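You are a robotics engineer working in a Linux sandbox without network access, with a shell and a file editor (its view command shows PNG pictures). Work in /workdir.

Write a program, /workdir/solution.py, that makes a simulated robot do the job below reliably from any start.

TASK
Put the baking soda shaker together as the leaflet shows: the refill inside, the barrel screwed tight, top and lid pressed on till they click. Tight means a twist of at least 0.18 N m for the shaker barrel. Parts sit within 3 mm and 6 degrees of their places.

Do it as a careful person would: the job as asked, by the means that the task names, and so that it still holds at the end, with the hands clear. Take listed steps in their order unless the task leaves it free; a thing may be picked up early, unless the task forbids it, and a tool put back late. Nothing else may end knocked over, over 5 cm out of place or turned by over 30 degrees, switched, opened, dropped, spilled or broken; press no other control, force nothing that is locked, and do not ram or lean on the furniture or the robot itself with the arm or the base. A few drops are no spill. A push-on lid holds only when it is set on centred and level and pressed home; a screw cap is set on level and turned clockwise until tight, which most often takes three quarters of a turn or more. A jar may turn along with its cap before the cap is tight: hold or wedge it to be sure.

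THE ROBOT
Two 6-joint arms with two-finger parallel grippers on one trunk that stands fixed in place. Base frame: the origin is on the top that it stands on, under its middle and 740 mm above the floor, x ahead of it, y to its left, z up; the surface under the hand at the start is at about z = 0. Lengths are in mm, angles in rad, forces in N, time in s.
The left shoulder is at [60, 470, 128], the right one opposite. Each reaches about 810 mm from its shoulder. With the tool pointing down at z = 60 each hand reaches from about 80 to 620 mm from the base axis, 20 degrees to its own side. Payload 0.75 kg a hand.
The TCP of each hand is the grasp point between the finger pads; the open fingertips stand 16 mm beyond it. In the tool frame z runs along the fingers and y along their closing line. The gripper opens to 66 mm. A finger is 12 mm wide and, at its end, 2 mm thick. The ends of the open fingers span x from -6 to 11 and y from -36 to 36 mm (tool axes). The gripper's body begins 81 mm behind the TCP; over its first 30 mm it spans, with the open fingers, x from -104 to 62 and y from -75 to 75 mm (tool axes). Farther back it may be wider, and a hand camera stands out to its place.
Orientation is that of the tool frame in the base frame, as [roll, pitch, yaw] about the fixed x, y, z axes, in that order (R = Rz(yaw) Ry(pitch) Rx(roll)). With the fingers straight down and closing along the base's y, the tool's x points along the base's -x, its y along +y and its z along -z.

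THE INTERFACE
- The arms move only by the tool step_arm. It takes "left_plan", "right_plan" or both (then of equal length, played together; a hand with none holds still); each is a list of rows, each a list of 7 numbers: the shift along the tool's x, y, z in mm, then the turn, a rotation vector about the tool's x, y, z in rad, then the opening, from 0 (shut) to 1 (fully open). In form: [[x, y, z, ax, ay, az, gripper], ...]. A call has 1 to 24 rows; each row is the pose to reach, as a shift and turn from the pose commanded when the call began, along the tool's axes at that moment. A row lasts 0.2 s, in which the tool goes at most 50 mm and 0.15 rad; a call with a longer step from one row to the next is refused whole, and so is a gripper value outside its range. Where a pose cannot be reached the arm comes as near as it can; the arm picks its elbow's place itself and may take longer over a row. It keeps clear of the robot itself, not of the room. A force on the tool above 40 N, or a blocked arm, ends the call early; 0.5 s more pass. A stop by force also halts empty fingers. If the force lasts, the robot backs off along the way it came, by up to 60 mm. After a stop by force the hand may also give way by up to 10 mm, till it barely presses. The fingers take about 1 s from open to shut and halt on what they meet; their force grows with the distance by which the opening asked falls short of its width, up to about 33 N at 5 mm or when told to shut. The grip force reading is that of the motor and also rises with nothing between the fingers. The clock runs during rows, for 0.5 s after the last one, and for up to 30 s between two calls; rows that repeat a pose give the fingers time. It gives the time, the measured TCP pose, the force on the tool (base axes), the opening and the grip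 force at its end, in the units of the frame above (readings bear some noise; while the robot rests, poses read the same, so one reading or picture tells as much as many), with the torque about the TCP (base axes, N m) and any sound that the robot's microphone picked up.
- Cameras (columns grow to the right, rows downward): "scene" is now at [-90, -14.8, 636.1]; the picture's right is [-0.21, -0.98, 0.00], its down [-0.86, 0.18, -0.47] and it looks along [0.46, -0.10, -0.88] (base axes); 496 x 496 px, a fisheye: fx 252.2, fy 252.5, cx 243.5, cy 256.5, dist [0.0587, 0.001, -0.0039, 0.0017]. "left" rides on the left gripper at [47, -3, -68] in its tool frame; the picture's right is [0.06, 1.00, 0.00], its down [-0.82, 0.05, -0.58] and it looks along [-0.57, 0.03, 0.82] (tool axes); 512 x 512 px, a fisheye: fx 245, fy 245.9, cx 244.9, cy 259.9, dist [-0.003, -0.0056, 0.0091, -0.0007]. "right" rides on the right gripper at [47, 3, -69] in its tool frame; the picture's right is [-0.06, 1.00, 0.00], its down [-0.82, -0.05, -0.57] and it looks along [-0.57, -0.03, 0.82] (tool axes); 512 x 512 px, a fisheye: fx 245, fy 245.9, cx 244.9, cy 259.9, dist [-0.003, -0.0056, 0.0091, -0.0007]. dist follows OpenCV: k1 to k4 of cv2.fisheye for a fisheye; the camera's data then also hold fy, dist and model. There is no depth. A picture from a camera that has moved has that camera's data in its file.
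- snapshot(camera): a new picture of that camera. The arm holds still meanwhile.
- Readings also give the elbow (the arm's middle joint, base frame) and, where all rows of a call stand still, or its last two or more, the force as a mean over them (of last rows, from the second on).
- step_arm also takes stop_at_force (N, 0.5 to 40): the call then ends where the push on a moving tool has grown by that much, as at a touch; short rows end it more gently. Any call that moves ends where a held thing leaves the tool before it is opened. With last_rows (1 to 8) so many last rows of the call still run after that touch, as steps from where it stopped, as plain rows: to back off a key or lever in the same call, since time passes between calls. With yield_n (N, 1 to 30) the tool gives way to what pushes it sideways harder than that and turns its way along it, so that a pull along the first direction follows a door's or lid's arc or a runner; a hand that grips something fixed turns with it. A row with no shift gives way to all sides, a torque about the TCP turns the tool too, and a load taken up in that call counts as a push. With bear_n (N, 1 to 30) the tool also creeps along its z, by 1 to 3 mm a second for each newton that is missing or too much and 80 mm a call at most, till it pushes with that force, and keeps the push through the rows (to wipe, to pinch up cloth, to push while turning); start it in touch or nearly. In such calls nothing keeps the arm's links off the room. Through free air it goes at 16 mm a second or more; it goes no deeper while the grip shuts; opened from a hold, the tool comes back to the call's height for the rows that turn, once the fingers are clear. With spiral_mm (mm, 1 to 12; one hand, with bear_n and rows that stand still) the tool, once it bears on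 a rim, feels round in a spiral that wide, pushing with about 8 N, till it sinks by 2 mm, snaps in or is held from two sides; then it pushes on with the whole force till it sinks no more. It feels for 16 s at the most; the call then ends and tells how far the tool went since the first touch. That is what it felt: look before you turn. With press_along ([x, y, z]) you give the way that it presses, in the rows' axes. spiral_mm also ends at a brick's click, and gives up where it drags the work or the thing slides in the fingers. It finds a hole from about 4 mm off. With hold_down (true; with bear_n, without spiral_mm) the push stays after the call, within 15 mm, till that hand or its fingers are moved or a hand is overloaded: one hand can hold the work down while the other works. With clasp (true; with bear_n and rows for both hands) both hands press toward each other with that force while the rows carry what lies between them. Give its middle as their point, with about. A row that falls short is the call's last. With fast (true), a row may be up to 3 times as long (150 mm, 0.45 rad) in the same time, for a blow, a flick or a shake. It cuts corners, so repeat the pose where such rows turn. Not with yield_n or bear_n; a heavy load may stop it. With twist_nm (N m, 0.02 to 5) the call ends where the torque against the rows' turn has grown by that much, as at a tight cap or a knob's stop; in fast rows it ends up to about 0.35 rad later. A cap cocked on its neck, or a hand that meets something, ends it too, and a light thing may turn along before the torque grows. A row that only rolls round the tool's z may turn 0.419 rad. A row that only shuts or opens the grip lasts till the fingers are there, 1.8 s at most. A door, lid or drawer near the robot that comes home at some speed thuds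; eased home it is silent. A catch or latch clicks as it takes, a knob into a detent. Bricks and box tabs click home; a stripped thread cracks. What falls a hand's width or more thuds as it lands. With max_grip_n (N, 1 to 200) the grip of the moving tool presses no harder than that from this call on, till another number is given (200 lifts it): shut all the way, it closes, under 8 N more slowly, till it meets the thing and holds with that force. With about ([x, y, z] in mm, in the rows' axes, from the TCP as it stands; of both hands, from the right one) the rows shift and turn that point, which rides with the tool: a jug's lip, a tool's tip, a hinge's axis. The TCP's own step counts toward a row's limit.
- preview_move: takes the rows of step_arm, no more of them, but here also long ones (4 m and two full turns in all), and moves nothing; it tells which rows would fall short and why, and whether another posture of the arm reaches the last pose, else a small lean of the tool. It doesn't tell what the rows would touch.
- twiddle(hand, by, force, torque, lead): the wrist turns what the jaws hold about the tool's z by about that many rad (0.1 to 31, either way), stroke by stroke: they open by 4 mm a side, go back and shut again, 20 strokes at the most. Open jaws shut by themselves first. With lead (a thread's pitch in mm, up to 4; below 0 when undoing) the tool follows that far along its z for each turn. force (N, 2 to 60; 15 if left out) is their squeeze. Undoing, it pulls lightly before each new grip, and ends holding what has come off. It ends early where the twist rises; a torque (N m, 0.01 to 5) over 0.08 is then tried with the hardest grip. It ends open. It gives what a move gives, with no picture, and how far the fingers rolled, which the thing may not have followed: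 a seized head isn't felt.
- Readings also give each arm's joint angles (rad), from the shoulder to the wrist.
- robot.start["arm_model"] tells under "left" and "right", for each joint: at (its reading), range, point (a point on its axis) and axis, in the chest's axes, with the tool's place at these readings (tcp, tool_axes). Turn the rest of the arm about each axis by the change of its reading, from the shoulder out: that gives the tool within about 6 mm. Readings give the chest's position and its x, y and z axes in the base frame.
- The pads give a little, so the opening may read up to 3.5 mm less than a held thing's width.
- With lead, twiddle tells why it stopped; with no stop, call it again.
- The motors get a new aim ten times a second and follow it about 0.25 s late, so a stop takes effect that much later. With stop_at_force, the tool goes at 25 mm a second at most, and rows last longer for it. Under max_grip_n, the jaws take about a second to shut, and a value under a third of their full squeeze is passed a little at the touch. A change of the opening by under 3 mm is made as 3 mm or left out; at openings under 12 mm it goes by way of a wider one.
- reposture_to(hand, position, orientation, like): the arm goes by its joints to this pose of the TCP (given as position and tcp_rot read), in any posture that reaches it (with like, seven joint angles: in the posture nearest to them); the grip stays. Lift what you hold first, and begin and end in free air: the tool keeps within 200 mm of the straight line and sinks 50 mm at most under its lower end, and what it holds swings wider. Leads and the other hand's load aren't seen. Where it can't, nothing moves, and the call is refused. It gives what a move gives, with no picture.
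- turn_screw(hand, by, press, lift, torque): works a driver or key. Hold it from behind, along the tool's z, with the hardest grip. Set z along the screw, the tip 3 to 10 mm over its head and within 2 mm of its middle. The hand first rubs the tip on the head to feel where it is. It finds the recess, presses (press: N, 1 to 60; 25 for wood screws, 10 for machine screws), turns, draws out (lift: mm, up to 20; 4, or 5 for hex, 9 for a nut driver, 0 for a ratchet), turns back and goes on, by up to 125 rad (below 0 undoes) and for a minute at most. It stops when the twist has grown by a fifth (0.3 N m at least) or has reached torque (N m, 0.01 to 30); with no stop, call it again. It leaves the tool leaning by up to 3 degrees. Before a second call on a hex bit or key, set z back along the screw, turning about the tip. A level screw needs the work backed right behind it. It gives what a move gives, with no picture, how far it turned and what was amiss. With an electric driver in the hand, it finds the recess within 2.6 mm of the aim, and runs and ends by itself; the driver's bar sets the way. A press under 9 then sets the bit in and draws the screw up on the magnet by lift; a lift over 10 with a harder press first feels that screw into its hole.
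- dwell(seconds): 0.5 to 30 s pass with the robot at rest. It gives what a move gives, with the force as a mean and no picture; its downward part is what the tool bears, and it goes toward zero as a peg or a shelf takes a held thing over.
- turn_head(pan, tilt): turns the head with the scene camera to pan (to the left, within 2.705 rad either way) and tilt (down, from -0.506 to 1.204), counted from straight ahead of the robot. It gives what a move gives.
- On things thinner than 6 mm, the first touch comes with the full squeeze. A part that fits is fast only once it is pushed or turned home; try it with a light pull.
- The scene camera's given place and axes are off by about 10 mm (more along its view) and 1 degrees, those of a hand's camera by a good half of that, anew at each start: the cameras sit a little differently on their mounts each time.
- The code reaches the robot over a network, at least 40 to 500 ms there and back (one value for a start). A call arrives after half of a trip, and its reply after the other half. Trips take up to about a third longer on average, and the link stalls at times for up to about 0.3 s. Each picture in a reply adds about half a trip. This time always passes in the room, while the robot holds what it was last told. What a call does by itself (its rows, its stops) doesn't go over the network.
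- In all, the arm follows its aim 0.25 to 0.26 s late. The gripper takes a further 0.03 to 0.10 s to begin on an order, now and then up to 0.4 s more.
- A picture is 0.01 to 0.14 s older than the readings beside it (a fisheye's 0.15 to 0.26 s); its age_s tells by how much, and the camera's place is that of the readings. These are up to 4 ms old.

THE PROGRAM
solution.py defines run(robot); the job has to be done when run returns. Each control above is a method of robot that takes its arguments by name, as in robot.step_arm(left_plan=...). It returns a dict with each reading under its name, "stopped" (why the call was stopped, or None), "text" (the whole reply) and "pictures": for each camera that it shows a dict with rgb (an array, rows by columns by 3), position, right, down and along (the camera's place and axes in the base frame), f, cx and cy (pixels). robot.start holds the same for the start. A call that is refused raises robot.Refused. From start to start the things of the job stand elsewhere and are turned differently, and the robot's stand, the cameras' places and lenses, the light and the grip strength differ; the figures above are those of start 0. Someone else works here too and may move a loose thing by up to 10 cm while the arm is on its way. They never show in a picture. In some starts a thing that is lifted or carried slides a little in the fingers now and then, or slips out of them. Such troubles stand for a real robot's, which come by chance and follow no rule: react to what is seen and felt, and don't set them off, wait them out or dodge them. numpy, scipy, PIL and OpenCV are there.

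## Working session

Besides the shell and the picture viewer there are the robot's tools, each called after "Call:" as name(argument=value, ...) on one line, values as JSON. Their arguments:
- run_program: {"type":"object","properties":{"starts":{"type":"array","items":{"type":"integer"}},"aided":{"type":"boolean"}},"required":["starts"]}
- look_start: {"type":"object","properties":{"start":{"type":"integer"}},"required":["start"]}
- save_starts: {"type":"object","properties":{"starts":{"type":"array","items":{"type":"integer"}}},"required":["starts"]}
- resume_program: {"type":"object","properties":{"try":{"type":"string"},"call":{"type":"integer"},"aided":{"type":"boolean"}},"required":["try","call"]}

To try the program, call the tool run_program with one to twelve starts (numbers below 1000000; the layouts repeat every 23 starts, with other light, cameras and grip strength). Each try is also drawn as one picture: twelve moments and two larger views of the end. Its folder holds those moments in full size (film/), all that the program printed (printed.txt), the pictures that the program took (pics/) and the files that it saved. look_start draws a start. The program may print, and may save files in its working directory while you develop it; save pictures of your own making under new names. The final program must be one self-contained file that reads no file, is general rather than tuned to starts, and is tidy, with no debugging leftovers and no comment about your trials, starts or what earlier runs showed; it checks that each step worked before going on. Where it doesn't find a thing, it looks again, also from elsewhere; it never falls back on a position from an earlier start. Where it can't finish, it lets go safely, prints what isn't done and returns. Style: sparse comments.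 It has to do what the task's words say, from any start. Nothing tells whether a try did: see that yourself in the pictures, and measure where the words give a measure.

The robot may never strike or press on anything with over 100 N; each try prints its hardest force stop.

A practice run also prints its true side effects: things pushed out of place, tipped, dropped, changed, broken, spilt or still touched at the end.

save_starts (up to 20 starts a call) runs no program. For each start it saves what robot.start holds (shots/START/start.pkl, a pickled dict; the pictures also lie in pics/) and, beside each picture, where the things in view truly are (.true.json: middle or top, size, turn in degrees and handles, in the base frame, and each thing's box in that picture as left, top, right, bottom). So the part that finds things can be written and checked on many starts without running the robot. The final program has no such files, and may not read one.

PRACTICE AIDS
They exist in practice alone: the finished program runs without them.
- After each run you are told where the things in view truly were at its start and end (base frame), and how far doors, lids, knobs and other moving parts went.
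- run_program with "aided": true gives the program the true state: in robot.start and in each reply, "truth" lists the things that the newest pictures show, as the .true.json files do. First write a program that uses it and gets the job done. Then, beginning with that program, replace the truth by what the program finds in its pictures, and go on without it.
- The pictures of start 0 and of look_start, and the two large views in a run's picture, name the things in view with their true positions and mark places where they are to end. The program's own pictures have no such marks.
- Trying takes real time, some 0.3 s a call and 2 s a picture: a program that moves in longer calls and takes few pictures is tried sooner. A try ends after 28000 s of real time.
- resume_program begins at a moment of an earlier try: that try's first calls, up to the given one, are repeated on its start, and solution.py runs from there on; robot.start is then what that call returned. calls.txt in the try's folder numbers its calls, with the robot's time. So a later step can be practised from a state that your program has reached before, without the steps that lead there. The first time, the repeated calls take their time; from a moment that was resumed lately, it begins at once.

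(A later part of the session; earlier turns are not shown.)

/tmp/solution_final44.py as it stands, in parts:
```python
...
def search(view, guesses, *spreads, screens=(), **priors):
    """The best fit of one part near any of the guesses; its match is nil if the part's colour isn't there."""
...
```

```bash
cd /workdir && sed -n 400,760p src/e_job.py
```

```text
                    best = cost, site
        SAY('site', best)  #dbg
        if best[1] is None:
            raise Failed('there is no place to build the shaker')
        return best[1]

    def tune(self, arm):
        """Looks at the standing cup from all round, to learn the errors of this arm's readings."""
        self.use(arm)
        sightings, cup, bearing = [], self.cup, arm.bearing(self.cup.foot)
        for roll, back, side, gap in VIEWPOINTS:
            R = downward(bearing + roll * arm.sign)
            p = cup.top + R @ [back, side, -TIP - gap]
            if arm.posture(p, R) is not None and self.room(p, R, 'cup') > 12:
                (arm.move if sightings else self.travel)(p, R)
                cup = self.find([cup], *((3, 1.5) if sightings else (8, 4)))
                sightings.append((arm.q, arm.to_tool(cup)))
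        if len(sightings) < 4 or not arm.tune(sightings, self.cup):
            raise Failed(f'the {arm.side} camera does not make out the cup')

    def set_cup(self):
        if not self.count:
            site = self.choose_site()
            if self.held:
                self.put_down(site if self.held.name == 'cup' else self.free_spot(site))
            for name, gap in self.clearances(site).items():
                if gap < 0:
                    self.pick(name)
                    self.put_down(self.free_spot(site))
            if norm(self.parts['cup'].foot - site) > 8:
                self.pick('cup')
                self.put_down(site)
            self.survey('cup')
            if norm(self.parts['cup'].top - site - SHAPES['cup'].height * UP) > 20:
                raise Failed('the cup does not stand where it was put')
            self.cup, self.count = self.parts.pop('cup'), 1
            self.site = self.cup.foot
        for arm in self.arms[::-1]:
            if not arm.tuned:
                self.tune(arm)

    # Building it

    def see_stack(self, view, shift, loose=None):
        """Updates the shaker's place. A loose part, one that is not on its seat, is taken as a screen."""
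        self.cup = Body('cup', self.cup.top * [1, 1, 0] + BOARD_TOP * UP, UP)
        stack = [body for body in self.stack if loose is None or body.name != loose.name]
        own = [(PLAY[body.name], 0.4 * (body.name != 'cup') + 0.01, 0.2) for body in stack]
        for size in (shift, 6):
            fit = locate(view, stack, [size, size, 0.7], 0.4, [loose] if loose else [], own=own)
            SAY('  stack', fit.match, 'moved', (fit.bodies[0].top - self.cup.top) @ self.arm.R, 'cup', fit.bodies[0].foot, np.degrees(fit.bodies[0].axis[:2]), 'side', np.array([norm(across(b.foot - fit.bodies[0].foot, self.cup.axis)) for b in fit.bodies]))  #dbg
            if fit.match > 0.33:
                self.cup = fit.bodies[0]
                return {body.name: body.top for body in fit.bodies}
        raise Failed('the shaker is not where it was')

    def level(self, body):
        return (body.foot - self.cup.foot) @ self.cup.axis

    def summit(self, bodies):
        return max(((body.hull() - self.cup.foot) @ self.cup.axis).max() for body in bodies)

    def lower(self, centre, level, **options):
        """Brings the held part's foot, or the bare fingertips, in line with centre, to a level over the cup's foot."""
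        foot = centre + self.cup.axis * (level - (centre - self.cup.foot) @ self.cup.axis)
        self.arm.move(*self.carry_pose(foot, unit(self.cup.axis + UP), self.arm.R), lever=self.load.foot[2], **options)

    def thread(self, centres, target, level, play):
        """Centres the held part just over the target and lowers it, again and again till it has entered."""
        arm, goal = self.arm, level + 4
        for _ in range(20):
            self.lower(centres[target], goal, step=12 if goal > level else 3, free=False)
            view = arm.look()
            self.see_held(view, 0.6, self.stack)
            centres = self.see_stack(view, 0.6, self.carried)
            gap, off = self.level(self.carried) - level, across(self.carried.foot - centres[target], self.cup.axis)
            SAY('  gate', target, 'goal', goal - level, 'gap', gap, 'off', off @ arm.R, 'F', arm.force, REL(self.held.name))  #dbg
            if gap < -2.2 and norm(off) < play + 3:
                return centres
            if goal > level and gap > 1.5:
                arm.learn()
            if goal > level:
                goal = level + (-4.5 if norm(off) < play + 0.5 else 3)
            else:
                goal = level + (gap - 5 if norm(off) < 0.7 * play and goal > level - 5 else 3)
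        raise Failed(f'the {self.held.name} does not go over the {target}')

    def sink(self):
        """Lowers the held part till it, or the fingertips in it, come to rest."""
        name, centre = self.held.name, self.carried.foot
        floor = THREAD_START if name == 'barrel' else self.held.shape.seat
        if HOLDS[name].inside:
            floor = GATES[name][-1][1] + TIP - self.held.foot[2] + 1.5
        for _ in range(5):
            level = self.level(self.carried)
            if level < floor + 1:
                break
            self.lower(centre, max(level - 25, floor - 1), step=4, free=False)
            SAY('  sink', self.level(self.carried), 'floor', floor, 'F', self.arm.force, REL(name))  #dbg
            if self.level(self.carried) > level - 1:
                break

    def insert(self, name):
        """Takes a part and sets it on or into the shaker. The barrel also gets its first turn."""
        for _ in range(3):
            if self.held is None:
                self.pick(name)
            can_let_go = name != 'seal' or self.arm.width > PAST_REFILL + 1.3
            if self.held.name == name and angle(self.held.axis, -UP) < 12 and can_let_go:
                break
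            self.put_down(self.free_spot(self.cup.foot))
        else:
            raise Failed(f'the {name} does not sit well in the fingers')
        CHECK(self, 'holding ' + name)  #dbg
        arm, height = self.arm, self.summit(self.stack)
        p, R = self.carry_pose(self.cup.at(height + 14), UP, downward(arm.bearing(self.cup.foot) + 1.8 * arm.sign))
        self.travel(p - 50 * R[:, 0], R)
        view = arm.look()
        self.see_held(view, 1.5)
        centres = self.see_stack(view, 3, self.carried)
        self.lower(centres[GATES[name][0][0]], height + 10)
        for gate in GATES[name]:
            centres = self.thread(centres, *gate)
        self.sink()
        body = self.carried
        if name == 'barrel':
            self.count = ORDER.index(name) + 1
            self.turn(14)
        self.release(PAST_REFILL if name == 'seal' else HOLDS[name].opening, [body, *self.stack], 10)
        self.count = ORDER.index(name) + 1
        return body

    def upright_posture(self):
        """Joint angles that keep the hand's load at its level, upright and over the middle of the cup."""
        q = self.arm.inverse(*self.carry_pose(self.cup.at(self.level(self.carried)), UP, self.arm.R), self.arm.q)
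        if q is None:
            raise Failed('the shaker is out of reach')
        return q

    def turn(self, push):
        """One clockwise stroke, bearing down so that the cup stays put. True if the twist rose as at a tight thread."""
        arm, q = self.arm, self.upright_posture()
        arm.follow([arm.q, q, q, q], push * np.array([0, 0.5, 1]))
        tight = stopped = False
        while not tight and arm.sign * arm.q[5] > 0.25 - ROLL:
            rolls = arm.sign * np.arange(arm.sign * arm.q[5], -ROLL, -0.14)[:10]
            stopped = not arm.follow([np.r_[q[:5], roll] for roll in rolls], push, twist_nm=TWIST)
            tight = 'torque grew' in arm.reply['text'] or arm.torque[2] > TWIST + 0.1
            SAY('  screw', arm.q[5], 'level', self.level(self.carried), 'tilt', np.degrees(arm.R[:2, 2]), 'F', arm.force, 'T', arm.torque.tolist(), PEEK(), REL('barrel'), TRUE('barrel'), TRUE('cup'))  #dbg
            if stopped and not tight:
                raise Failed('the hand was stopped while turning the barrel')
        arm.follow([arm.q] * 4, [0, 0, 0] if stopped else push * np.array([0.6, 0.3, 0]))
        return tight

    def screw(self, barrel):
        """Turns the barrel stroke by stroke, with the fingertips on its collar, till the twist rises at its seat."""
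        arm = self.arm
        for stroke in range(7):
            if stroke:
                arm.follow([np.r_[arm.q[:5], roll] for roll in np.linspace(arm.q[5], arm.sign * ROLL, 5)], rest=1)
            else:
                R = downward(arm.bearing(barrel.foot) + ROLL)
                self.travel(hover_point(barrel, R, 8), R)
            R = swing(arm.R[:, 2], -UP) @ arm.R
            arm.settle(grip_point(barrel, R), R, side=2, height=4)
            barrel = self.find([barrel], 1.5, 1)
            arm.settle(barrel.at(COLLAR + TIP + 2), R, step=10)
            arm.set_grip(0)
            if not HOLDS['barrel'].holds(arm.width):
                raise Failed('the barrel is not between the fingers')
            self.held = Body('barrel', arm.to_tool(barrel).foot * UP, -UP)
            self.cup = Body('cup', self.carried.foot * [1, 1, 0] + self.cup.foot * UP, UP)
            tight = self.turn(26 if stroke < 4 else 33)
            barrel = self.carried
            if tight:
                self.tight = True
                return self.release(OPEN, [barrel], 10)
            self.held = None
            arm.set_grip(OPEN)
        raise Failed('the barrel does not get tight')

    def press(self, body):
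        """Pushes a part home with the fingertips on its top. A ring that is askew gets one of them on its high side."""
        arm, name, shape = self.arm, body.name, body.shape
        ring, askew = HOLDS[name].inside, angle(body.axis, self.cup.axis) > 5
        mouth, clear = GATES[name][-1][1], self.summit([body, *self.stack])
        opening, floor = 14, shape.seat + shape.height
        if ring:
            opening = shape.tubes[0][0] + shape.radius - (3.4 if askew else 2.4)
        if ring and askew:
            if self.summit([body]) > mouth + 3:
                opening, floor = opening - 2.5, mouth
            bearing = arm.bearing(self.cup.foot)
            roll = (np.arctan2(body.axis[1], body.axis[0]) - bearing) % np.pi - np.pi / 2
            self.travel(*self.carry_pose(self.cup.at(clear + 10), UP, downward(bearing + roll)))
        elif norm(across(self.carried.foot - self.cup.foot, UP)) > 10:
            self.travel(*self.carry_pose(self.cup.at(clear + 10), UP, arm.R))
        arm.set_grip(opening)
        for _ in range(8):
            self.lower(self.cup.foot, max(self.summit([body]), mouth) + 4, step=10)
            if ring:
                self.see_stack(arm.look(), 0.8, body)
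            off = across(self.carried.foot - self.cup.foot, self.cup.axis)
            SAY('  tips', self.level(self.carried), 'opening', arm.width, off @ arm.R, REL(name))  #dbg
            if norm(off) < (0.9 if ring else 2):
                break
        self.lower(self.cup.foot, self.summit([body]) - 2, step=3, free=False)
        last = 0
        for push in (12, 18, 24, 29, 34, 38, 42) if name in SNAPPING else (10, 14, 18, 22, 26, 29, 32, 35):
            if not arm.follow([self.upright_posture()] * 5, np.linspace(last, push, 4), rest=1):
                push = 0
                break
            last = push
            SAY('  press', push, 'level', self.level(self.carried) - shape.height, 'tilt', np.degrees(arm.R[:2, 2]), 'F', arm.force, arm.heard, PEEK(), REL(name), TRUE('cup'))  #dbg
            if self.snapped if name in SNAPPING else self.level(self.carried) < floor + 1.5:
                break
        arm.follow([arm.q] * 5, np.linspace(push, 0, 5)[1:])
        if ring:
            arm.set_grip(OPEN)
        self.lower(self.carried.foot, clear + 10, step=10, free=False)

    def side_view(self, roll):
        arm = self.arm
        R = downward(arm.bearing(self.cup.foot) + roll * arm.sign)
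        arm.grip = 1.0
        self.travel(self.cup.at(self.summit(self.stack) + 8 + TIP) + 75 * R[:, 0], R)
        view = arm.look()
        self.see_stack(view, 3)
        return view

    def see_seal(self):
        """Finds the seal by its colour. It takes two sides to tell its tilt from its height."""
        tints = []
        for roll in (1.6, 0):
            view = self.side_view(roll)
            *below, seated = self.stack
            tints.append(Tint(view, seated.moved(8 * UP), below))
            tints[-1].eye = view.eye - seated.top
        leans = [np.eye(3)] + [rot(0.2 * rot(UP * turn)[:, 0]) for turn in np.arange(8) * np.pi / 4]
        body = fit_tints(tints, [Body('seal', rise * UP, lean @ UP) for rise in range(-8, 11, 2) for lean in leans])
        return Fit([body.moved(seated.top)], min(tint.share(body) for tint in tints) - 0.25, 0)

    def inspect(self, name):
        """Looks at the shaker from the side, and gives the pose of the part that was put on last."""
        if name == 'seal':
            fit = self.see_seal()
        else:
            view = self.side_view(0)
            *below, seated = self.stack
            rises = np.arange(0, GATES[name][-1][1] - seated.shape.seat + 1, 6)
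            fit = search(view, [seated.moved(rise * seated.axis) for rise in rises], 2, 2, screens=below)
        SAY('INSPECT', name, fit.match, 'level', self.level(fit.body), 'ang', angle(fit.body.axis, self.cup.axis), 'dir', np.degrees(np.arctan2(fit.body.axis[1], fit.body.axis[0])), 'off', norm(across(fit.body.foot - self.cup.foot, self.cup.axis)), REL(name), TRUE('cup'))  #dbg
        if fit.match < 0.38 or norm(across(fit.body.middle - self.cup.foot, self.cup.axis)) > 4:
            self.count -= 1
            raise Failed(f'the {name} is not on the shaker')
        return fit.body

    def add(self, name):
        fresh = name not in ORDER[:self.count]
        body = self.insert(name) if fresh else None
        for _ in range(5):
            if name == 'barrel' and body:
                self.screw(body)
            elif body and (name in SNAPPING or name == 'seal' or not fresh):
                self.press(body)
            fresh, body = False, self.inspect(name)
            proud = self.summit([body]) - body.shape.seat - body.shape.height
            if name == 'barrel':
                done = proud < 0.9 and self.tight
            elif name in SNAPPING:
                done = proud < 4.5 and self.snapped
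            else:
                done = proud < (4.5 if name == 'seal' else 3)
            if done:
                return
        raise Failed(f'the {name} does not go home')

    def back_off(self, error):
        """Gets the hand clear after a mishap. A part lost over the shaker counts as put on, till it is inspected."""
        arm = self.arm
        if self.held and (isinstance(error, Dropped) or self.held.name in ORDER[:self.count]):
            name = self.held.name
            if self.count and name == ORDER[self.count] and norm((self.carried.foot - self.cup.foot)[:2]) < 15:
                self.count += 1
            self.held = None
            arm.set_grip(PAST_REFILL if name == 'seal' else HOLDS[name].opening)
        near = [body for body in [*self.parts.values(), *self.stack] if norm((body.middle - arm.p)[:2]) < 120]
        lowest = (self.outline() @ arm.R[2]).min() + arm.p[2]
        rise = max([BOARD_TOP + 30] + [body.hull()[:, 2].max() for body in near]) + 15 - lowest
        for way in (unit(UP - arm.R[:, 2]), UP) if rise > 0 else ():
            with suppress(Failed):
                arm.move(arm.p + rise * way, step=10, free=False)
                break
        if self.held is None:
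            arm.set_grip(OPEN)

    def wipe_off_seal(self):
        """If the seal clings to one of the open fingers, presses it on the board and draws the finger off it."""
        arm, hold = self.arm, HOLDS['seal']
        reach = TIP - hold.depth + hold.height
        rings = [Body('seal', np.array([PAD, side * (OPEN - hold.width) / 2, reach]), -UP) for side in (1, -1)]
        if search(arm.look(), [arm.from_tool(ring) for ring in rings], 2, 5).match > 0.33:
            SAY('  CLINGS')  #dbg
            spot = self.free_spot(self.cup.foot) + reach * UP
            R = downward(arm.bearing(spot))
            self.travel(spot + 30 * UP, R)
            arm.set_grip(40)
            arm.move(spot - 5 * UP, R, step=4, free=False)
            arm.set_grip(20)
            arm.move(spot + 30 * UP, R, step=10)
            arm.set_grip(OPEN)

    def step(self, name):
        """Does one step of the leaflet, taking stock and trying again after each mishap."""
        error = None
        for arm in self.arms:
            arm.heard = ''
        for _ in range(7):
            try:
                if error:
                    self.back_off(error)
                    if name == 'seal' and self.cup and not self.held:
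                        self.wipe_off_seal()
                if error or name not in self.parts:
                    self.survey(name)
                if self.count == 1 and norm(self.cup.foot - self.site) > 25:
                    self.parts['cup'], self.cup, self.count = self.cup, None, 0
                self.set_cup()
                if name != 'cup':
                    self.add(name)
                return
            except (Failed, ValueError, self.robot.Refused) as mishap:
                SAY('FAILED', name, repr(mishap))  #dbg
                error = mishap
        raise error

    def give_up(self, error):
        """Sets down what is held and takes the hand away, as far as each of these can be done."""
        with suppress(Exception):
            self.back_off(error)
        with suppress(Exception):
            if self.held:
                self.put_down(self.free_spot(self.cup.foot if self.cup else np.zeros(3)))
        with suppress(Exception):
            self.park()


def run(robot):
    job, todo = Job(robot), list(ORDER)
    job, todo = RESUME(robot, job, todo)  #dbg
    try:
        job.wake()
        while todo:
            CHECK(job, todo[0])  #dbg
            job.step(todo[0])
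            todo.pop(0)
        job.park()
    except Exception as error:
        SAY(_tb.format_exc())  #dbg
        job.give_up(error)
        print(f'Stopped: {error}. Not done: {", ".join(todo) or "parking the hand"}.')
```

```bash
cd /workdir && python3 dev/build.py final && cp solution.py /tmp/solution_final44.py && cat dev/build.py && cat dev/dry.py dev/dryall.sh dev/sum.sh; nproc
```

```text
1619 lines
import sys,glob
final='final' in sys.argv
extra=[a for a in sys.argv[1:] if a.endswith('.py')]
s=''.join(open(f).read() for f in sorted(glob.glob('/workdir/src/*.py')))
if final: s=''.join(l for l in s.splitlines(True) if not l.rstrip().endswith('#dbg'))
else: s+=''.join('\n'+open(f).read() for f in extra)+'\n'+open('/workdir/dev/dbg.py').read()
if 'peek' in sys.argv: s+='_PEEK=True\n'
for a in sys.argv[1:]:
    if ':' in a:
        import pickle
        run,call=a.split(':'); run,_,st=run.partition('.')
        log=pickle.load(open(glob.glob(f'/workdir/runs/{int(run):03d}_start{st or "*"}')[0]+'/log.pkl','rb'))
        e=[e for e in log if e['kind']=='state' and e['call']==int(call)][-1]; print('resume at',e['label'])
        s+=f"_CALL={call}\n_STATE={e['state']!r}\n"
open('/workdir/solution.py','w').write(s); compile(s,'solution.py','exec'); print(len(s.splitlines()),'lines')
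# kinematic dry run of the plan on all layouts: python3 dev/dry.py [layouts] [-v] [seed=N]
import sys,time; sys.path.insert(0,'/workdir/dev')
import lib
from lib import *
G=lib.__dict__
V='-v' in sys.argv
seed=[int(a[5:]) for a in sys.argv if a.startswith('seed=')]
out=[]
def say(*a):
    s=' '.join(str(round(float(x),1) if isinstance(x,(float,np.floating)) else x) for x in a); out.append(s)
    if V: print(s)
G['SAY']=say
for n in ('TRUE','REL','PEEK','CHECK'): G[n]=lambda *a:''
class R:
    class Refused(Exception): pass
def truth(k):
    T=json.load(open('/workdir/dev/layouts.json'))[str(k)]
    b=T['board']; board=Board(np.array(b['centre'][:2],float),np.radians((b['yaw']+45)%90-45)); parts={}
    for n in ORDER:
        t=T[n]; c=np.array(t['centre'],float)
        if t['tilt']>60: ax=np.array([-1.,0,0]); ax=rot(UP*np.radians(t['yaw']+90))@ax
        else: ax=unit(UP+np.tan(np.radians(t['tilt']))*board.outward(c))
        parts[n]=Body(n,c-ax*SHAPES[n].height/2,ax)
    return board,parts
def setq(a,q): a.q=np.array(q); a.p,a.R,_=a.forward(a.q)
def follow(a,path,pushes=0,rest=0,**o):
    job=a.job; old=a.q; setq(a,path[-1]); a.heard='snap'
    job.rows+=len(path); job.calls+=1
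    if job.held is not None and job.carried.foot[2]<BOARD_TOP-3 and job.carried.axis[2]>0.99 and a.p[2]<a.forward(old)[0][2]: setq(a,old)
    return True
def set_grip(a,w,f=200): a.width=(45.9 if w==48.9 or w==49 else w) if w>0 else 52.
Arm.follow=follow; Arm.set_grip=set_grip; Arm.jump=setq; Arm.look=lambda a:type('V',(),dict(eye=a.p)); Arm.learn=lambda a:None
def tune(a,s,b): a.tuned=True; return True
Arm.tune=tune
G['foot_first']=lambda v,b:b
def find(j,g,*a): return j.parts.get(g[0].name,g[0]) if g[0].name not in ORDER[:j.count] else g[0]
Job.find=find
Job.see_held=lambda j,*a:None
Job.see_stack=lambda j,*a:{b.name:b.top for b in j.stack}
def survey(j,n):
    j.park()
    if j.held is not None: raise SystemExit('held')
Job.survey=survey
def turn(j,push): j.upright_posture(); q=j.arm.q.copy(); q[5]=-2.7*j.arm.sign; setq(j.arm,q); j.turns+=1; return j.turns>2
Job.turn=turn
G['search']=lambda v,g,*a,**k:Fit([g[0]],1,1)
class Tint_:
    def __init__(s,*a): pass
    def fit(s,g): return g[0]
    def share(s,b): return 1
G['Tint']=Tint_
G['fit_tints']=lambda t,g:g[0]
def dry(k,rng=None):
    r=R(); r.start=pickle.load(open(f'/workdir/shots/{k}/start.pkl','rb')); job=Job(r); job.rows=job.calls=job.turns=0
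    job.board,job.parts=truth(k); out.clear()
    if rng is not None:
        for _ in range(100):
            n=ORDER[rng.integers(8)]; b=job.parts[n]; d=rot(UP*rng.uniform(0,7))[:,0]*rng.uniform(55,100); m=b.middle+d
            if b.axis[2]>0.5: b=job.board.stand(n,m); 
            else: b=b.moved(d)
            if all(norm((o.middle-m)[:2])>70 for o in job.parts.values() if o.name!=n) and (norm(m[:2]-np.array([[0,0],[60,470],[60,-470]]))>[85,140,140]).all() and m[0]>0 and (job.board.bears(b) if b.axis[2]>0.5 else job.board.inside(m)<-45): job.parts[n]=b; break
        out.append(f'MOVED {n} {np.round(m)}')
    for a in job.arms: a.job=job; setq(a,a.posture(a.home,downward(0.)))
    t=time.time()
    for a in job.arms: job.use(a); job.travel(np.array([290.0, 170.0 * a.sign, 270.0]), downward(0.0))
    try:
        for n in ORDER: job.set_cup() if n=='cup' else job.add(n)
        job.park(); res='ok'
    except Failed as e: res=f'FAIL {n}: {e}'
    rooms=[(float(s.split('room')[1].split()[0]),s.split()[2] if s.startswith('grip plan') else 'travel') for s in out if 'room' in s]
    print(k,res,'site',job.cup.foot[:2].round() if job.cup else None,'picks',sum(s.startswith('grip plan') for s in out),'rows',job.rows,'tight',[x for x in rooms if x[0]<10],'leans',[(s.split()[2],s.split()[7]) for s in out if s.startswith('grip plan') and float(s.split()[7])>1],[s for s in out if s.startswith('MOVED')],'%.0fs'%(time.time()-t),flush=True)
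    return job
if __name__=='__main__':
    for k in [int(a) for a in sys.argv[1:] if a.isdigit()] or range(23):
        for s in seed or [None]: dry(k,None if s is None else np.random.default_rng(s*100+k))
cd /workdir; (OMP_NUM_THREADS=1 python3 dev/dry.py $(seq 0 11) "$@" > /tmp/d1 2>&1 & OMP_NUM_THREADS=1 python3 dev/dry.py $(seq 12 22) "$@" > /tmp/d2 2>&1; wait; cat /tmp/d1 /tmp/d2 | cut -c1-250)
cd /workdir; for d in runs/$(printf %03d $1)_start*; do echo "== $d  snaps $(grep -c "< step_arm .*heard: snap" $d/say.txt) insp $(grep -c INSPECT $d/say.txt) gates $(grep -c ' gate ' $d/say.txt) picks $(grep -c gripped $d/say.txt) twiststop $(grep -c 'torque grew' $d/say.txt)"; grep "FAILED\|  < \|Traceback" $d/say.txt | grep -v "\['heard: snap'\]\|torque grew" | cut -c1-190; done
2
```

```bash
cd /workdir; cat dev/lib.py dev/dbg.py dev/show.py; ls runs | tail -40 | tr '\n' ' '; grep -h "Dropped" runs/*/say.txt | sort | uniq -c
```

```text
import glob,pickle,sys,json
for _f in sorted(glob.glob('/workdir/src/*.py')): exec(compile(open(_f).read(),_f,'exec'))
def TRACE(*a,**k): pass
def SAY(*a): print(*a)
np.set_printoptions(suppress=True,linewidth=200,precision=1)
NAMES={'shaker cup':'cup','baking soda refill':'refill','shaker seal':'seal','grip band':'band','lump sieve':'sieve','shaker barrel':'barrel','sprinkler top':'top','shaker lid':'lid','shaker board':'board','shaker leaflet':'leaflet'}
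def getlog(run):
    run,_,st=str(run).partition('.')
    if (run,st) not in _logs: _logs[run,st]=pickle.load(open(glob.glob(f'/workdir/runs/{int(run):03d}_start{st or "*"}')[0]+'/log.pkl','rb'))
    return _logs[run,st]
_logs={}
def getview(log,i):
    e=[e for e in log if e['kind'] in('look','scene')][i]; p=dict(e['pic']); p['rgb']=cv2.imdecode(p['png'],1); v=View(p)
    if e['kind']=='look':
        a=Arm.__new__(Arm); a.p,a.R,a.width,a.mount=e['p'],e['R'],e['width'],e['mount']; a.place_camera(v); v.arm=a
    v.e=e; return v
def B(l): return [Body(*x[:3]) for x in l]
def draw(v,bodies,S=500,box=None,text='',screens=()):
    pts=[v.pixel(visible_edges(v,b,[*bodies,*screens],60)[0]) for b in bodies]
    if box is None:
        P=np.concatenate(pts+[np.zeros((0,2))])
        if len(P)<2: box=(0,0,512)
        else: mid=(P.min(0)+P.max(0))/2; h=int((P.max(0)-P.min(0)).max()/2+14); box=(int(mid[0])-h,int(mid[1])-h,2*h)
    x0,y0,w=box; k=S/w; M=np.array([[k,0,(0.5-x0)*k-0.5],[0,k,(0.5-y0)*k-0.5]])
    im=cv2.warpAffine(v.rgb,M,(S,S),flags=cv2.INTER_CUBIC); im=(255*(im/255.)**0.75).astype(np.uint8)
    for p,col in zip(pts,[(255,0,255),(0,255,0),(0,80,255),(255,128,0),(0,255,255)]*4):
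        for q in p@M[:,:2].T+M[:,2]: cv2.circle(im,(int(q[0]*16),int(q[1]*16)),15,col,-1,cv2.LINE_AA,4)
    cv2.putText(im,text,(4,16),0,0.5,(0,0,0),3); cv2.putText(im,text,(4,16),0,0.5,(255,255,0),1)
    return im
def grid(ims,path='/tmp/a.png',cols=4):
    S=ims[0].shape[0]; cols=min(cols,len(ims)); rows=(len(ims)+cols-1)//cols; M=np.zeros((rows*S,cols*S,3),np.uint8)
    for i,im in enumerate(ims): M[i//cols*S:(i//cols+1)*S,i%cols*S:(i%cols+1)*S]=im
    cv2.imwrite(path,M[...,::-1])
def plot(series,title='',W=800,H=190):
    im=np.full((H,W,3),255,np.uint8); A=np.concatenate([np.asarray(s,float) for s in series]); lo,hi=A.min(),A.max(); hi+=1e-6; pad=0.08*(hi-lo); lo-=pad; hi+=pad
    st=10**np.floor(np.log10((hi-lo)/3)); st*=1 if (hi-lo)/st<9 else 2 if (hi-lo)/st<16 else 5
    Y=lambda y:(H*(hi-np.asarray(y,float))/(hi-lo))
    for g in np.arange(np.ceil(lo/st),hi/st)*st: cv2.line(im,(0,int(Y(g))),(W,int(Y(g))),(220,220,220)); cv2.putText(im,'%g'%round(g,4),(0,int(Y(g))),0,0.35,(0,0,0))
    for s,c in zip(series,[(0,0,0),(255,0,0),(0,0,255),(0,150,0)]):
        P=np.stack([np.linspace(25,W-5,len(s)),Y(s)],1).astype(np.int32); cv2.polylines(im,[P],False,c,1,cv2.LINE_AA)
        for p in P: cv2.circle(im,tuple(map(int,p)),2,c,-1)
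    cv2.putText(im,title,(W-150,14),0,0.5,(0,0,0)); im[-1]=0; return im
import pickle as _pickle, traceback as _tb, time as _time, zlib as _zlib
_LOG = []
_OUT = open('say.txt', 'w')
def TRACE(kind, **k):
    if 'view' in k:
        v = k.pop('view')
        if kind in ('look', 'scene'):
            v.index = sum(1 for e in _LOG if e['kind'] in ('look', 'scene'))
            k['pic'] = dict(png=cv2.imencode('.png', v.rgb)[1], f=v.focal[0], fy=v.focal[1], cx=v.centre[0], cy=v.centre[1], dist=v.dist, position=v.eye, right=v.R[:, 0], down=v.R[:, 1], along=v.R[:, 2])
        k['index'] = getattr(v, 'index', None)
    for key, x in list(k.items()):
        if isinstance(x, (list, tuple)) and x and isinstance(x[0], Body): k[key] = [(b.name, b.foot, b.axis) for b in x]
    _LOG.append(dict(kind=kind, call=_Spy.n, **k))
def SAY(*a):
    with np.printoptions(precision=1, suppress=True, linewidth=200):
        (lambda *x: print(*x, file=_OUT, flush=True))(f'[{_Spy.n} {_Spy.t:.0f}s v{sum(1 for e in _LOG if e["kind"] in ("look", "scene")) - 1}]', *[round(float(x), 2) if isinstance(x, (float, np.floating)) else x for x in a])
def _plain(x):
    if isinstance(x, (Body, Board, Arm, Job)): return ('OBJ', type(x).__name__, {k: _plain(v) for k, v in x.__dict__.items() if k not in ('robot', 'reply')})
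    if isinstance(x, View): return None
    if isinstance(x, dict): return {k: _plain(v) for k, v in x.items()}
    if isinstance(x, list): return [_plain(v) for v in x]
    return x
def _revive(x, robot):
    if isinstance(x, tuple) and len(x) == 3 and isinstance(x[0], str) and x[0] == 'OBJ':
        o = object.__new__(globals()[x[1]]); o.__dict__.update({k: _revive(v, robot) for k, v in x[2].items()})
        if x[1] in ('Arm', 'Job'): o.robot = robot; o.reply = robot.start
        if x[1] == 'Job': o.arm = [a for a in o.arms if a.side == o.arm.side][0]
        return o
    if isinstance(x, dict): return {k: _revive(v, robot) for k, v in x.items()}
    if isinstance(x, list): return [_revive(v, robot) for v in x]
    return x
def CHECK(job, label):
    SAY('CHECK', label)
    _LOG.append(dict(kind='state', call=_Spy.n, label=label, state=_pickle.dumps((_plain(job), dict(_Spy.truth)))))
def PEEK():
    if globals().get('_PEEK'): _Spy.me.snapshot(camera='scene')
    return ''
def RESUME(robot, job, todo):
    _Spy.me = robot
    if '_STATE' not in globals(): return job, todo
    state, truth = _pickle.loads(_STATE)
    _Spy.truth.update({**truth, **_Spy.truth}); _Spy.n = _CALL
    old = _revive(state, robot)
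    for a, b in zip(job.arms, old.arms): b.__dict__.update({**a.__dict__, **b.__dict__})
    old.__dict__.update({**job.__dict__, **old.__dict__})
    return old, ORDER[old.count:]
NAMES={'shaker cup':'cup','baking soda refill':'refill','shaker seal':'seal','grip band':'band','lump sieve':'sieve','shaker barrel':'barrel','sprinkler top':'top','shaker lid':'lid','shaker board':'board','shaker leaflet':'leaflet'}
LONG={b:a for a,b in NAMES.items()}
def TRUE(n):
    t = _Spy.truth.get(LONG[n])
    return f"T({t['centre'][0]:.0f},{t['centre'][1]:.0f},{t['centre'][2]:.0f} t{t['tilt']} y{t['yaw']:.0f})" if t else ''
def REL(n):
    a, b = _Spy.truth.get(LONG[n]), _Spy.truth.get(LONG['cup'])
    return f"R({a['centre'][0]-b['centre'][0]:.0f},{a['centre'][1]-b['centre'][1]:.0f},{a['centre'][2]-b['centre'][2]+29-SHAPES[n].height/2:.1f} t{a['tilt']})" if a and b else ''
class _Spy:
    truth = {}
    n = 0; t = 0
    def __init__(s, robot): s._r = robot; s.start = robot.start; s.Refused = robot.Refused; s._truth(robot.start)
    def _truth(s, r):
        for t in r.get('truth') or []: s.truth[t['name']] = t
    def __getattr__(s, name):
        f = getattr(s._r, name)
        def call(**k):
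            r = f(**k); _Spy.n += 1; _Spy.t = r.get('time_s', _Spy.t); s._truth(r)
            extra = [l for l in r['text'].split('\n') if not l.startswith(('time_s', 'left_', 'right_', 'chest', 'head', 'left joints', 'right joints', 'taken', 'stops so far', 'hardest press'))]
            if extra or r['stopped']: SAY('  <', name, extra or r['stopped'])
            _LOG.append(dict(kind='call', call=_Spy.n, name=name, args=k, reply={a: b for a, b in r.items() if a not in ('pictures', 'text')}))
            return r
        return call
_run = run
def run(robot):
    _Spy.truth.clear(); _LOG.clear(); _Spy.n = 0
    t0 = _time.time(); c0 = _time.process_time()
    try: _run(_Spy(robot))
    except Exception: SAY(_tb.format_exc()); print(_tb.format_exc()[-300:])
    finally:
        _pickle.dump(_LOG, open('log.pkl', 'wb')); print('real', round(_time.time() - t0), 'cpu', round(_time.process_time() - c0))
# usage: show.py RUN idx idx ... [full] [raw]  -> /tmp/a.png with fits drawn
import sys; sys.path.insert(0,'/workdir/dev')
from lib import *
log=getlog(sys.argv[1]); ims=[]; idx=[]
for a in sys.argv[2:]:
    if a[0].isdigit(): idx+=list(range(int(a.split('-')[0]),int(a.split('-')[-1])+1))
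S=400 if len(idx)>6 else 560
for i in idx:
    v=getview(log,i); fits=[e for e in log if e['kind']=='fit' and e['index']==i]
    last={tuple(b[0] for b in e['bodies']):e for e in fits}
    bodies=[b for e in last.values() for b in B(e['bodies'])]
    ims.append(draw(v,[] if 'raw' in sys.argv else bodies,S,(0,0,512) if 'full' in sys.argv else None,f"v{i} "+' '.join('%.2f'%m for e in last.values() for m in e['matches'])))
grid(ims,cols=4 if len(idx)>6 else 3)
039_start82 039_start83 039_start85 039_start87 040_start87 041_start83 042_start83 043_start100 043_start101 043_start102 043_start103 043_start92 043_start93 043_start94 043_start95 043_start96 043_start97 043_start98 043_start99 044_start104 044_start105 044_start106 044_start107 044_start108 044_start109 044_start110 044_start111 044_start112 044_start113 044_start114 044_start115 045_start105 045_start109 045_start110 045_start111 046_start109 047_start109 048_start110 049_start111 050_start111       1     raise Dropped(f'the {self.held.name} is no longer in the fingers')
      1 <run_path>.Dropped: the band is no longer in the fingers
      1 [116 156s v36] FAILED refill Dropped('it slipped out of the fingers')
      1 [122 186s v39] FAILED seal Dropped('the seal is no longer in the fingers')
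      1 [130 222s v38] FAILED seal Dropped('the seal is no longer in the fingers')
      1 [167 276s v49] FAILED seal Dropped('the seal is no longer in the fingers')
      1 [177 230s v53] FAILED seal Dropped('the seal is no longer in the fingers')
      1 [209 257s v59] FAILED cup Dropped('the band is no longer in the fingers')
      1 [322 428s v85] FAILED sieve Dropped('it slipped out of the fingers')
      1 [329 442s v85] FAILED sieve Dropped('it slipped out of the fingers')
      1 [336 440s v93] FAILED top Dropped('it slipped out of the fingers')
      1 [44 50s v10] FAILED cup Dropped('it slipped out of the fingers')
```

```bash
cd /workdir && python3 - <<'E'
import glob,collections,re
c=collections.defaultdict(list)
for f in sorted(glob.glob('runs/03[89]_*/say.txt')+glob.glob('runs/04[35]_*/say.txt')):
    cur=None;n=0;push=0;name=None
    rows=[]
    for l in open(f):
        m=re.search(r'held (\w+)',l)
        if m: name=m.group(1)
        m=re.search(r'gate (\w+) goal (\S+) gap (\S+)',l)
        if m:
            goal,gap=float(m.group(2)),float(m.group(3))
            if goal==4 and rows: c[cur].append((len(rows),sum(g<0 for g,_ in rows),max([x for g,x in rows if g<0]+[-9]),f[5:-8])); rows=[]
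            cur=(name,m.group(1)); rows.append((goal,gap))
    if rows: c[cur].append((len(rows),sum(g<0 for g,_ in rows),max([x for g,x in rows if g<0]+[-9]),f[5:-8]))
for k,v in c.items():
    print(k,len(v),'tries',sorted(collections.Counter(x[0] for x in v).items()),'pushes',sorted(collections.Counter(x[1] for x in v).items()),'maxgap',sorted([(x[2],x[3]) for x in v])[-3:])
E
```

```text
('refill', 'cup') 35 tries [(2, 31), (3, 2), (4, 1), (5, 1)] pushes [(1, 32), (2, 2), (3, 1)] maxgap [(-1.97, '043_start93'), (-1.75, '043_start101'), (-0.62, '038_start66')]
('seal', 'refill') 34 tries [(2, 30), (3, 4)] pushes [(1, 32), (2, 2)] maxgap [(-3.29, '038_start61'), (-1.9, '038_start67'), (-0.64, '045_start111')]
('seal', 'cup') 34 tries [(1, 1), (2, 28), (3, 2), (4, 1), (6, 1), (8, 1)] pushes [(0, 1), (1, 31), (2, 1), (3, 1)] maxgap [(-2.31, '038_start58'), (-0.94, '043_start99'), (-0.91, '038_start68')]
('barrel', 'refill') 68 tries [(1, 1), (2, 63), (3, 3), (4, 1)] pushes [(0, 1), (1, 63), (2, 4)] maxgap [(-2.12, '039_start77'), (-1.88, '043_start100'), (-1.28, '038_start66')]
('barrel', 'cup') 34 tries [(2, 29), (3, 4), (4, 1)] pushes [(1, 32), (2, 2)] maxgap [(-2.71, '043_start102'), (-2.07, '043_start101'), (-2.03, '043_start93')]
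('band', 'barrel') 34 tries [(2, 30), (3, 3), (4, 1)] pushes [(1, 34)] maxgap [(-3.61, '038_start68'), (-3.44, '038_start51'), (-2.36, '038_start66')]
('sieve', 'barrel') 34 tries [(2, 28), (3, 3), (4, 1), (6, 2)] pushes [(1, 29), (2, 3), (3, 2)] maxgap [(-1.61, '043_start101'), (-1.44, '043_start103'), (-1.19, '043_start94')]
('top', 'sieve') 37 tries [(1, 1), (2, 24), (3, 4), (4, 3), (5, 1), (6, 1), (14, 1), (20, 2)] pushes [(0, 1), (1, 29), (2, 4), (3, 2), (4, 1)] maxgap [(4.27, '045_start109'), (9.45, '045_start109'), (10.31, '045_start109')]
('lid', 'top') 33 tries [(2, 21), (3, 4), (4, 7), (6, 1)] pushes [(1, 32), (3, 1)] maxgap [(-2.53, '043_start97'), (-2.32, '038_start47'), (0.0, '039_start72')]
```

```bash
cd /workdir && grep -n "gate sieve\|FAILED\|held top\|find top\|survey" runs/045_start109/say.txt | cut -c1-210 | sed -n 1,75p
```

```text
2:[7 6s v0] survey cup[298. 130.  38.]t0 T(297,128,38 t0 y-170) refill[202.  97.  50.]t0 T(201,96,50 t0 y71) seal[207. 326.  13.]t0 T(207,324,13 t0 y52) barrel[314. 407.  38.]t0 T(311,405,38 t0 y20) band[ 219. 
18:[33 37s v7] survey cup[262.  -3.  38.]t0 T(263,-2,38 t0 y-179) refill[202.  96.  50.]t0 T(201,96,50 t0 y71) seal[207. 326.  13.]t0 T(207,324,13 t0 y52) barrel[314. 406.  38.]t0 T(311,405,38 t0 y20) band[ 218
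235:[324 425s v89]   find top 0.77 moved [ 0.4  2.7 -0.7] ang 1.08 tool [-0.6  1.5 81.5] T(293,-356,25 t0 y36)
236:[326 427s v90]   find top 0.74 moved [ 0.2 -0.3  0.3] ang 0.52 tool [ 1.3 -0.8 57.2] T(293,-356,25 t0 y36)
237:[328 428s v91]   find top 0.72 moved [ 0.1 -0.2 -0.5] ang 0.17 tool [ 1.3 -0.8 52.8] T(293,-356,25 t0 y36)
238:[330 431s v92]   find top 0.66 moved [-0.3 -0.1 -0.1] ang 0.16 tool [ 2.2  0.9 24.7] T(293,-356,25 t0 y36)
241:[334 434s v93]   held top 0.64 foot [ 1.6  0.  23.7] axis [-0.  -0.4] w 57.7
245:[336 440s v93] FAILED top Dropped('it slipped out of the fingers')
247:[343 448s v94] survey cup[262.  -0.  38.]t0 T(264,-3,38 t0 y178) top[ 295. -146.   24.]t0 T(289,-144,25 t180 y-3) lid[138. -65.  11.]t13 T(139,-66,12 t14 y-157)
250:[346 452s v95]   find top 0.57 moved [-5.7  1.8  8.4] ang 2.15 tool [ 2.7  8.1 71.5] T(289,-144,25 t180 y-3)
251:[348 454s v96]   find top 0.62 moved [ 0.4  0.5 -0.4] ang 2.41 tool [ 0.6 -0.1 55.7] T(289,-144,25 t180 y-3)
252:[350 455s v97]   find top 0.63 moved [ 0.5 -0.  -0.2] ang 0.31 tool [ 0.8  0.3 50.4] T(289,-144,25 t180 y-3)
253:[352 457s v98]   find top 0.51 moved [-0.2  0.7  0.3] ang 0.78 tool [ 1.2 -0.8 24. ] T(289,-144,25 t180 y-3)
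256:[356 461s v99]   held top 0.5 foot [ 1.1 -0.1 23.4] axis [-0.1  0.2] w 58.5
259:[360 468s v100]   held top 0.46 foot [ 1.1 -0.2 23.4] axis [0.  0.4] w 58.5
261:[363 471s v101]   held top 0.46 foot [ 1.2 -0.2 23.4] axis [-0.3  0.5] w 58.5
263:[363 471s v101]   gate sieve goal 4.0 gap 8.39 off [ 1.6 -0.1 -0. ] F [ 4.5  9.9 12.4] R(-2,1,114.5 t179)
264:[365 473s v102]   held top 0.43 foot [ 1.2 -0.2 23.4] axis [-0.7  0.6] w 58.5
266:[365 473s v102]   gate sieve goal 3.0 gap 8.24 off [ 1.8  0.3 -0. ] F [-3.5 -6.6  6.9] R(-2,1,113.5 t180)
267:[367 474s v103]   held top 0.47 foot [ 1.3 -0.2 23.3] axis [-0.9  0.6] w 58.5
269:[367 474s v103]   gate sieve goal 3.0 gap 8.16 off [ 2.1  0.4 -0. ] F [ 3.2 10.9 14.7] R(-2,1,114.5 t179)
270:[369 476s v104]   held top 0.44 foot [ 1.3 -0.2 23.4] axis [-1.   0.7] w 58.5
272:[369 476s v104]   gate sieve goal 3.0 gap 8.02 off [ 2.2  0.1 -0. ] F [ -4.1 -10.    8.4] R(-2,1,114.5 t179)
273:[371 478s v105]   held top 0.45 foot [ 1.3 -0.2 23.3] axis [-1.1  0.8] w 58.5
275:[371 478s v105]   gate sieve goal 3.0 gap 8.17 off [ 2.3  0.4 -0. ] F [ 3.   9.2 15.2] R(-2,1,114.5 t179)
276:[373 479s v106]   held top 0.46 foot [ 1.3 -0.3 23.1] axis [-0.9  0.9] w 58.8
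278:[373 479s v106]   gate sieve goal 3.0 gap 8.33 off [ 2.   0.5 -0. ] F [ -6.1 -10.9   9.9] R(-2,2,114.5 t180)
279:[375 481s v107]   held top 0.44 foot [ 1.3 -0.3 22.9] axis [-0.8  1. ] w 58.8
281:[375 481s v107]   gate sieve goal 3.0 gap 8.36 off [ 2.   0.4 -0. ] F [ 2.8  8.1 16.6] R(-2,2,113.5 t180)
282:[377 482s v108]   held top 0.4 foot [ 1.4 -0.4 22.6] axis [-1.1  1.3] w 58.8
283:[377 482s v108]   held top 0.44 foot [ 1.5 -0.5 22.5] axis [-1.4  2.1] w 58.8
285:[377 482s v108]   gate sieve goal 3.0 gap 7.73 off [ 2.3  0.3 -0. ] F [ 2.9  9.8 17.6] R(-1,2,113.5 t180)
286:[379 490s v109]   held top 0.4 foot [ 1.5 -0.5 22.4] axis [-1.5  2.2] w 58.8
287:[379 490s v109]   held top 0.41 foot [ 1.5 -0.5 22.4] axis [-1.5  2.5] w 58.8
289:[379 490s v109]   gate sieve goal 3.0 gap 7.91 off [ 2.3  0.2 -0.1] F [ 2.  10.6 17. ] R(-2,2,114.5 t179)
290:[381 497s v110]   held top 0.42 foot [ 1.6 -0.6 22.2] axis [-1.9  2.5] w 58.8
292:[381 497s v110]   gate sieve goal 3.0 gap 8.51 off [ 1.5  0.2 -0. ] F [ 2.9  9.  18.1] R(-2,1,114.5 t179)
293:[383 498s v111]   held top 0.41 foot [ 1.7 -0.6 21.7] axis [-2.1  2.7] w 59.1
294:[383 498s v111]   held top 0.41 foot [ 1.7 -0.7 21.7] axis [-2.2  3.4] w 59.1
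296:[383 498s v111]   gate sieve goal 3.0 gap 8.41 off [ 1.6  0.8 -0. ] F [ -7.2 -11.6  14.1] R(-1,2,113.5 t180)
297:[385 505s v112]   held top 0.41 foot [ 1.7 -0.6 21.6] axis [-2.6  3.4] w 59.1
298:[385 505s v112]   held top 0.43 foot [ 1.8 -0.6 21.5] axis [-3.   3.7] w 59.1
300:[385 505s v112]   gate sieve goal 3.0 gap 8.42 off [ 1.7  0.6 -0. ] F [ 1.3  8.6 19.2] R(-1,1,113.5 t180)
301:[387 511s v113]   held top 0.41 foot [ 1.8 -0.6 21.5] axis [-2.8  3.6] w 59.1
302:[387 511s v113]   held top 0.44 foot [ 1.8 -0.6 21.5] axis [-2.7  3.2] w 59.1
304:[387 511s v113]   gate sieve goal 3.0 gap 9.21 off [ 1.2  0.1 -0. ] F [ 1.7  7.2 14.3] R(-1,0,114.5 t178)
305:[389 519s v114]   held top 0.38 foot [ 1.9 -0.7 21.1] axis [-3.1  3.3] w 59.1
306:[389 519s v114]   held top 0.42 foot [ 1.8 -0.8 20.9] axis [-2.9  4.2] w 59.1
308:[389 519s v114]   gate sieve goal -4.5 gap 8.41 off [ 0.7  0.3 -0. ] F [ -7.5 -16.   20.3] R(-1,0,113.5 t180)
309:[391 527s v115]   held top 0.43 foot [ 2.  -0.8 20.8] axis [-3.5  4.4] w 59.1
311:[391 527s v115]   gate sieve goal 3.0 gap 8.3 off [0.8 0.6 0. ] F [ 0.7  7.9 21.2] R(-1,1,114.5 t179)
312:[393 529s v116]   held top 0.42 foot [ 2.  -0.8 20.8] axis [-3.7  4.4] w 59.1
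313:[393 529s v116]   held top 0.44 foot [ 2.2 -0.8 20.7] axis [-4.4  5. ] w 59.1
315:[393 529s v116]   gate sieve goal -4.5 gap 9.3 off [0.6 0.4 0. ] F [ 1.3  6.1 29. ] R(-1,1,114.5 t178)
316:[395 537s v117]   held top 0.44 foot [ 2.1 -0.8 20.7] axis [-4.2  5. ] w 59.1
318:[395 537s v117]   gate sieve goal 3.0 gap 9.12 off [0.2 0.9 0.1] F [ -6.  -10.8  17.3] R(-1,1,114.5 t178)
319:[397 540s v118]   held top 0.45 foot [ 2.  -0.8 20.7] axis [-4.1  4.9] w 59.1
321:[397 540s v118]   gate sieve goal -4.5 gap 9.45 off [0.2 1.  0.1] F [-3.  -2.5 32.5] R(-1,1,114.5 t178)
322:[399 541s v119]   held top 0.42 foot [ 2.1 -0.8 20.5] axis [-4.6  4.8] w 59.1
324:[399 541s v119]   gate sieve goal 3.0 gap 9.35 off [0.1 1.1 0.1] F [-2.8 -3.2 21.6] R(0,2,114.5 t178)
325:[401 544s v120]   held top 0.34 foot [ 2.1 -0.7 19.5] axis [-4.7  4.6] w 58.8
326:[401 544s v120]   held top 0.37 foot [ 2.4 -0.5 22.1] axis [-9.3  4.5] w 58.8
328:[401 544s v120]   gate sieve goal -4.5 gap 7.33 off [0.2 1.3 0.1] F [ 0.9  7.7 37. ] R(0,1,114.5 t176)
329:[401 544s v120] FAILED top Failed('the top does not go over the sieve')
331:[408 559s v121] survey cup[266.  -0.  38.]t0 T(267,-1,38 t0 y179) lid[141. -65.  12.]t13 T(139,-66,12 t14 y-157)
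334:[411 566s v122]   held top 0.34 foot [ 1.9 -0.5 17.3] axis [-10.2   4.9] w 58.8
335:[411 566s v122]   held top 0.44 foot [-7.8 -1.3 21.6] axis [34.3  5. ] w 58.8
337:[414 574s v123]   held top 0.61 foot [-7.8 -1.1 19.8] axis [33.1  5. ] w 58.8
340:[414 574s v123] FAILED top Failed('the shaker is not where it was')
342:[421 584s v124] survey cup[266.  -0.  38.]t0 T(267,-1,38 t0 y180) lid[138. -65.  11.]t13 T(139,-66,12 t14 y-157)
344:[424 588s v125]   held top 0.56 foot [-6.6 -0.8 21.1] axis [29.7  4.8] w 58.0
348:[431 596s v126]   find top 0.51 moved [ 3.1 -0.6  6. ] ang 3.5 tool [ 3.1 -1.8 76.9] T(299,-336,25 t180 y-28)
349:[433 598s v127]   find top 0.63 moved [-2.5  0.4  2.8] ang 3.96 tool [ 1.8  0.8 52.5] T(299,-336,25 t180 y-28)
350:[436 600s v128]   find top 0.66 moved [ 0.1 -0.   0.2] ang 1.0 tool [ 2.2 -0.8 53.6] T(299,-336,25 t180 y-28)
351:[439 602s v129]   find top 0.55 moved [0.8 0.4 0. ] ang 0.45 tool [ 0.4  0.3 24.2] T(299,-336,25 t180 y-28)
```

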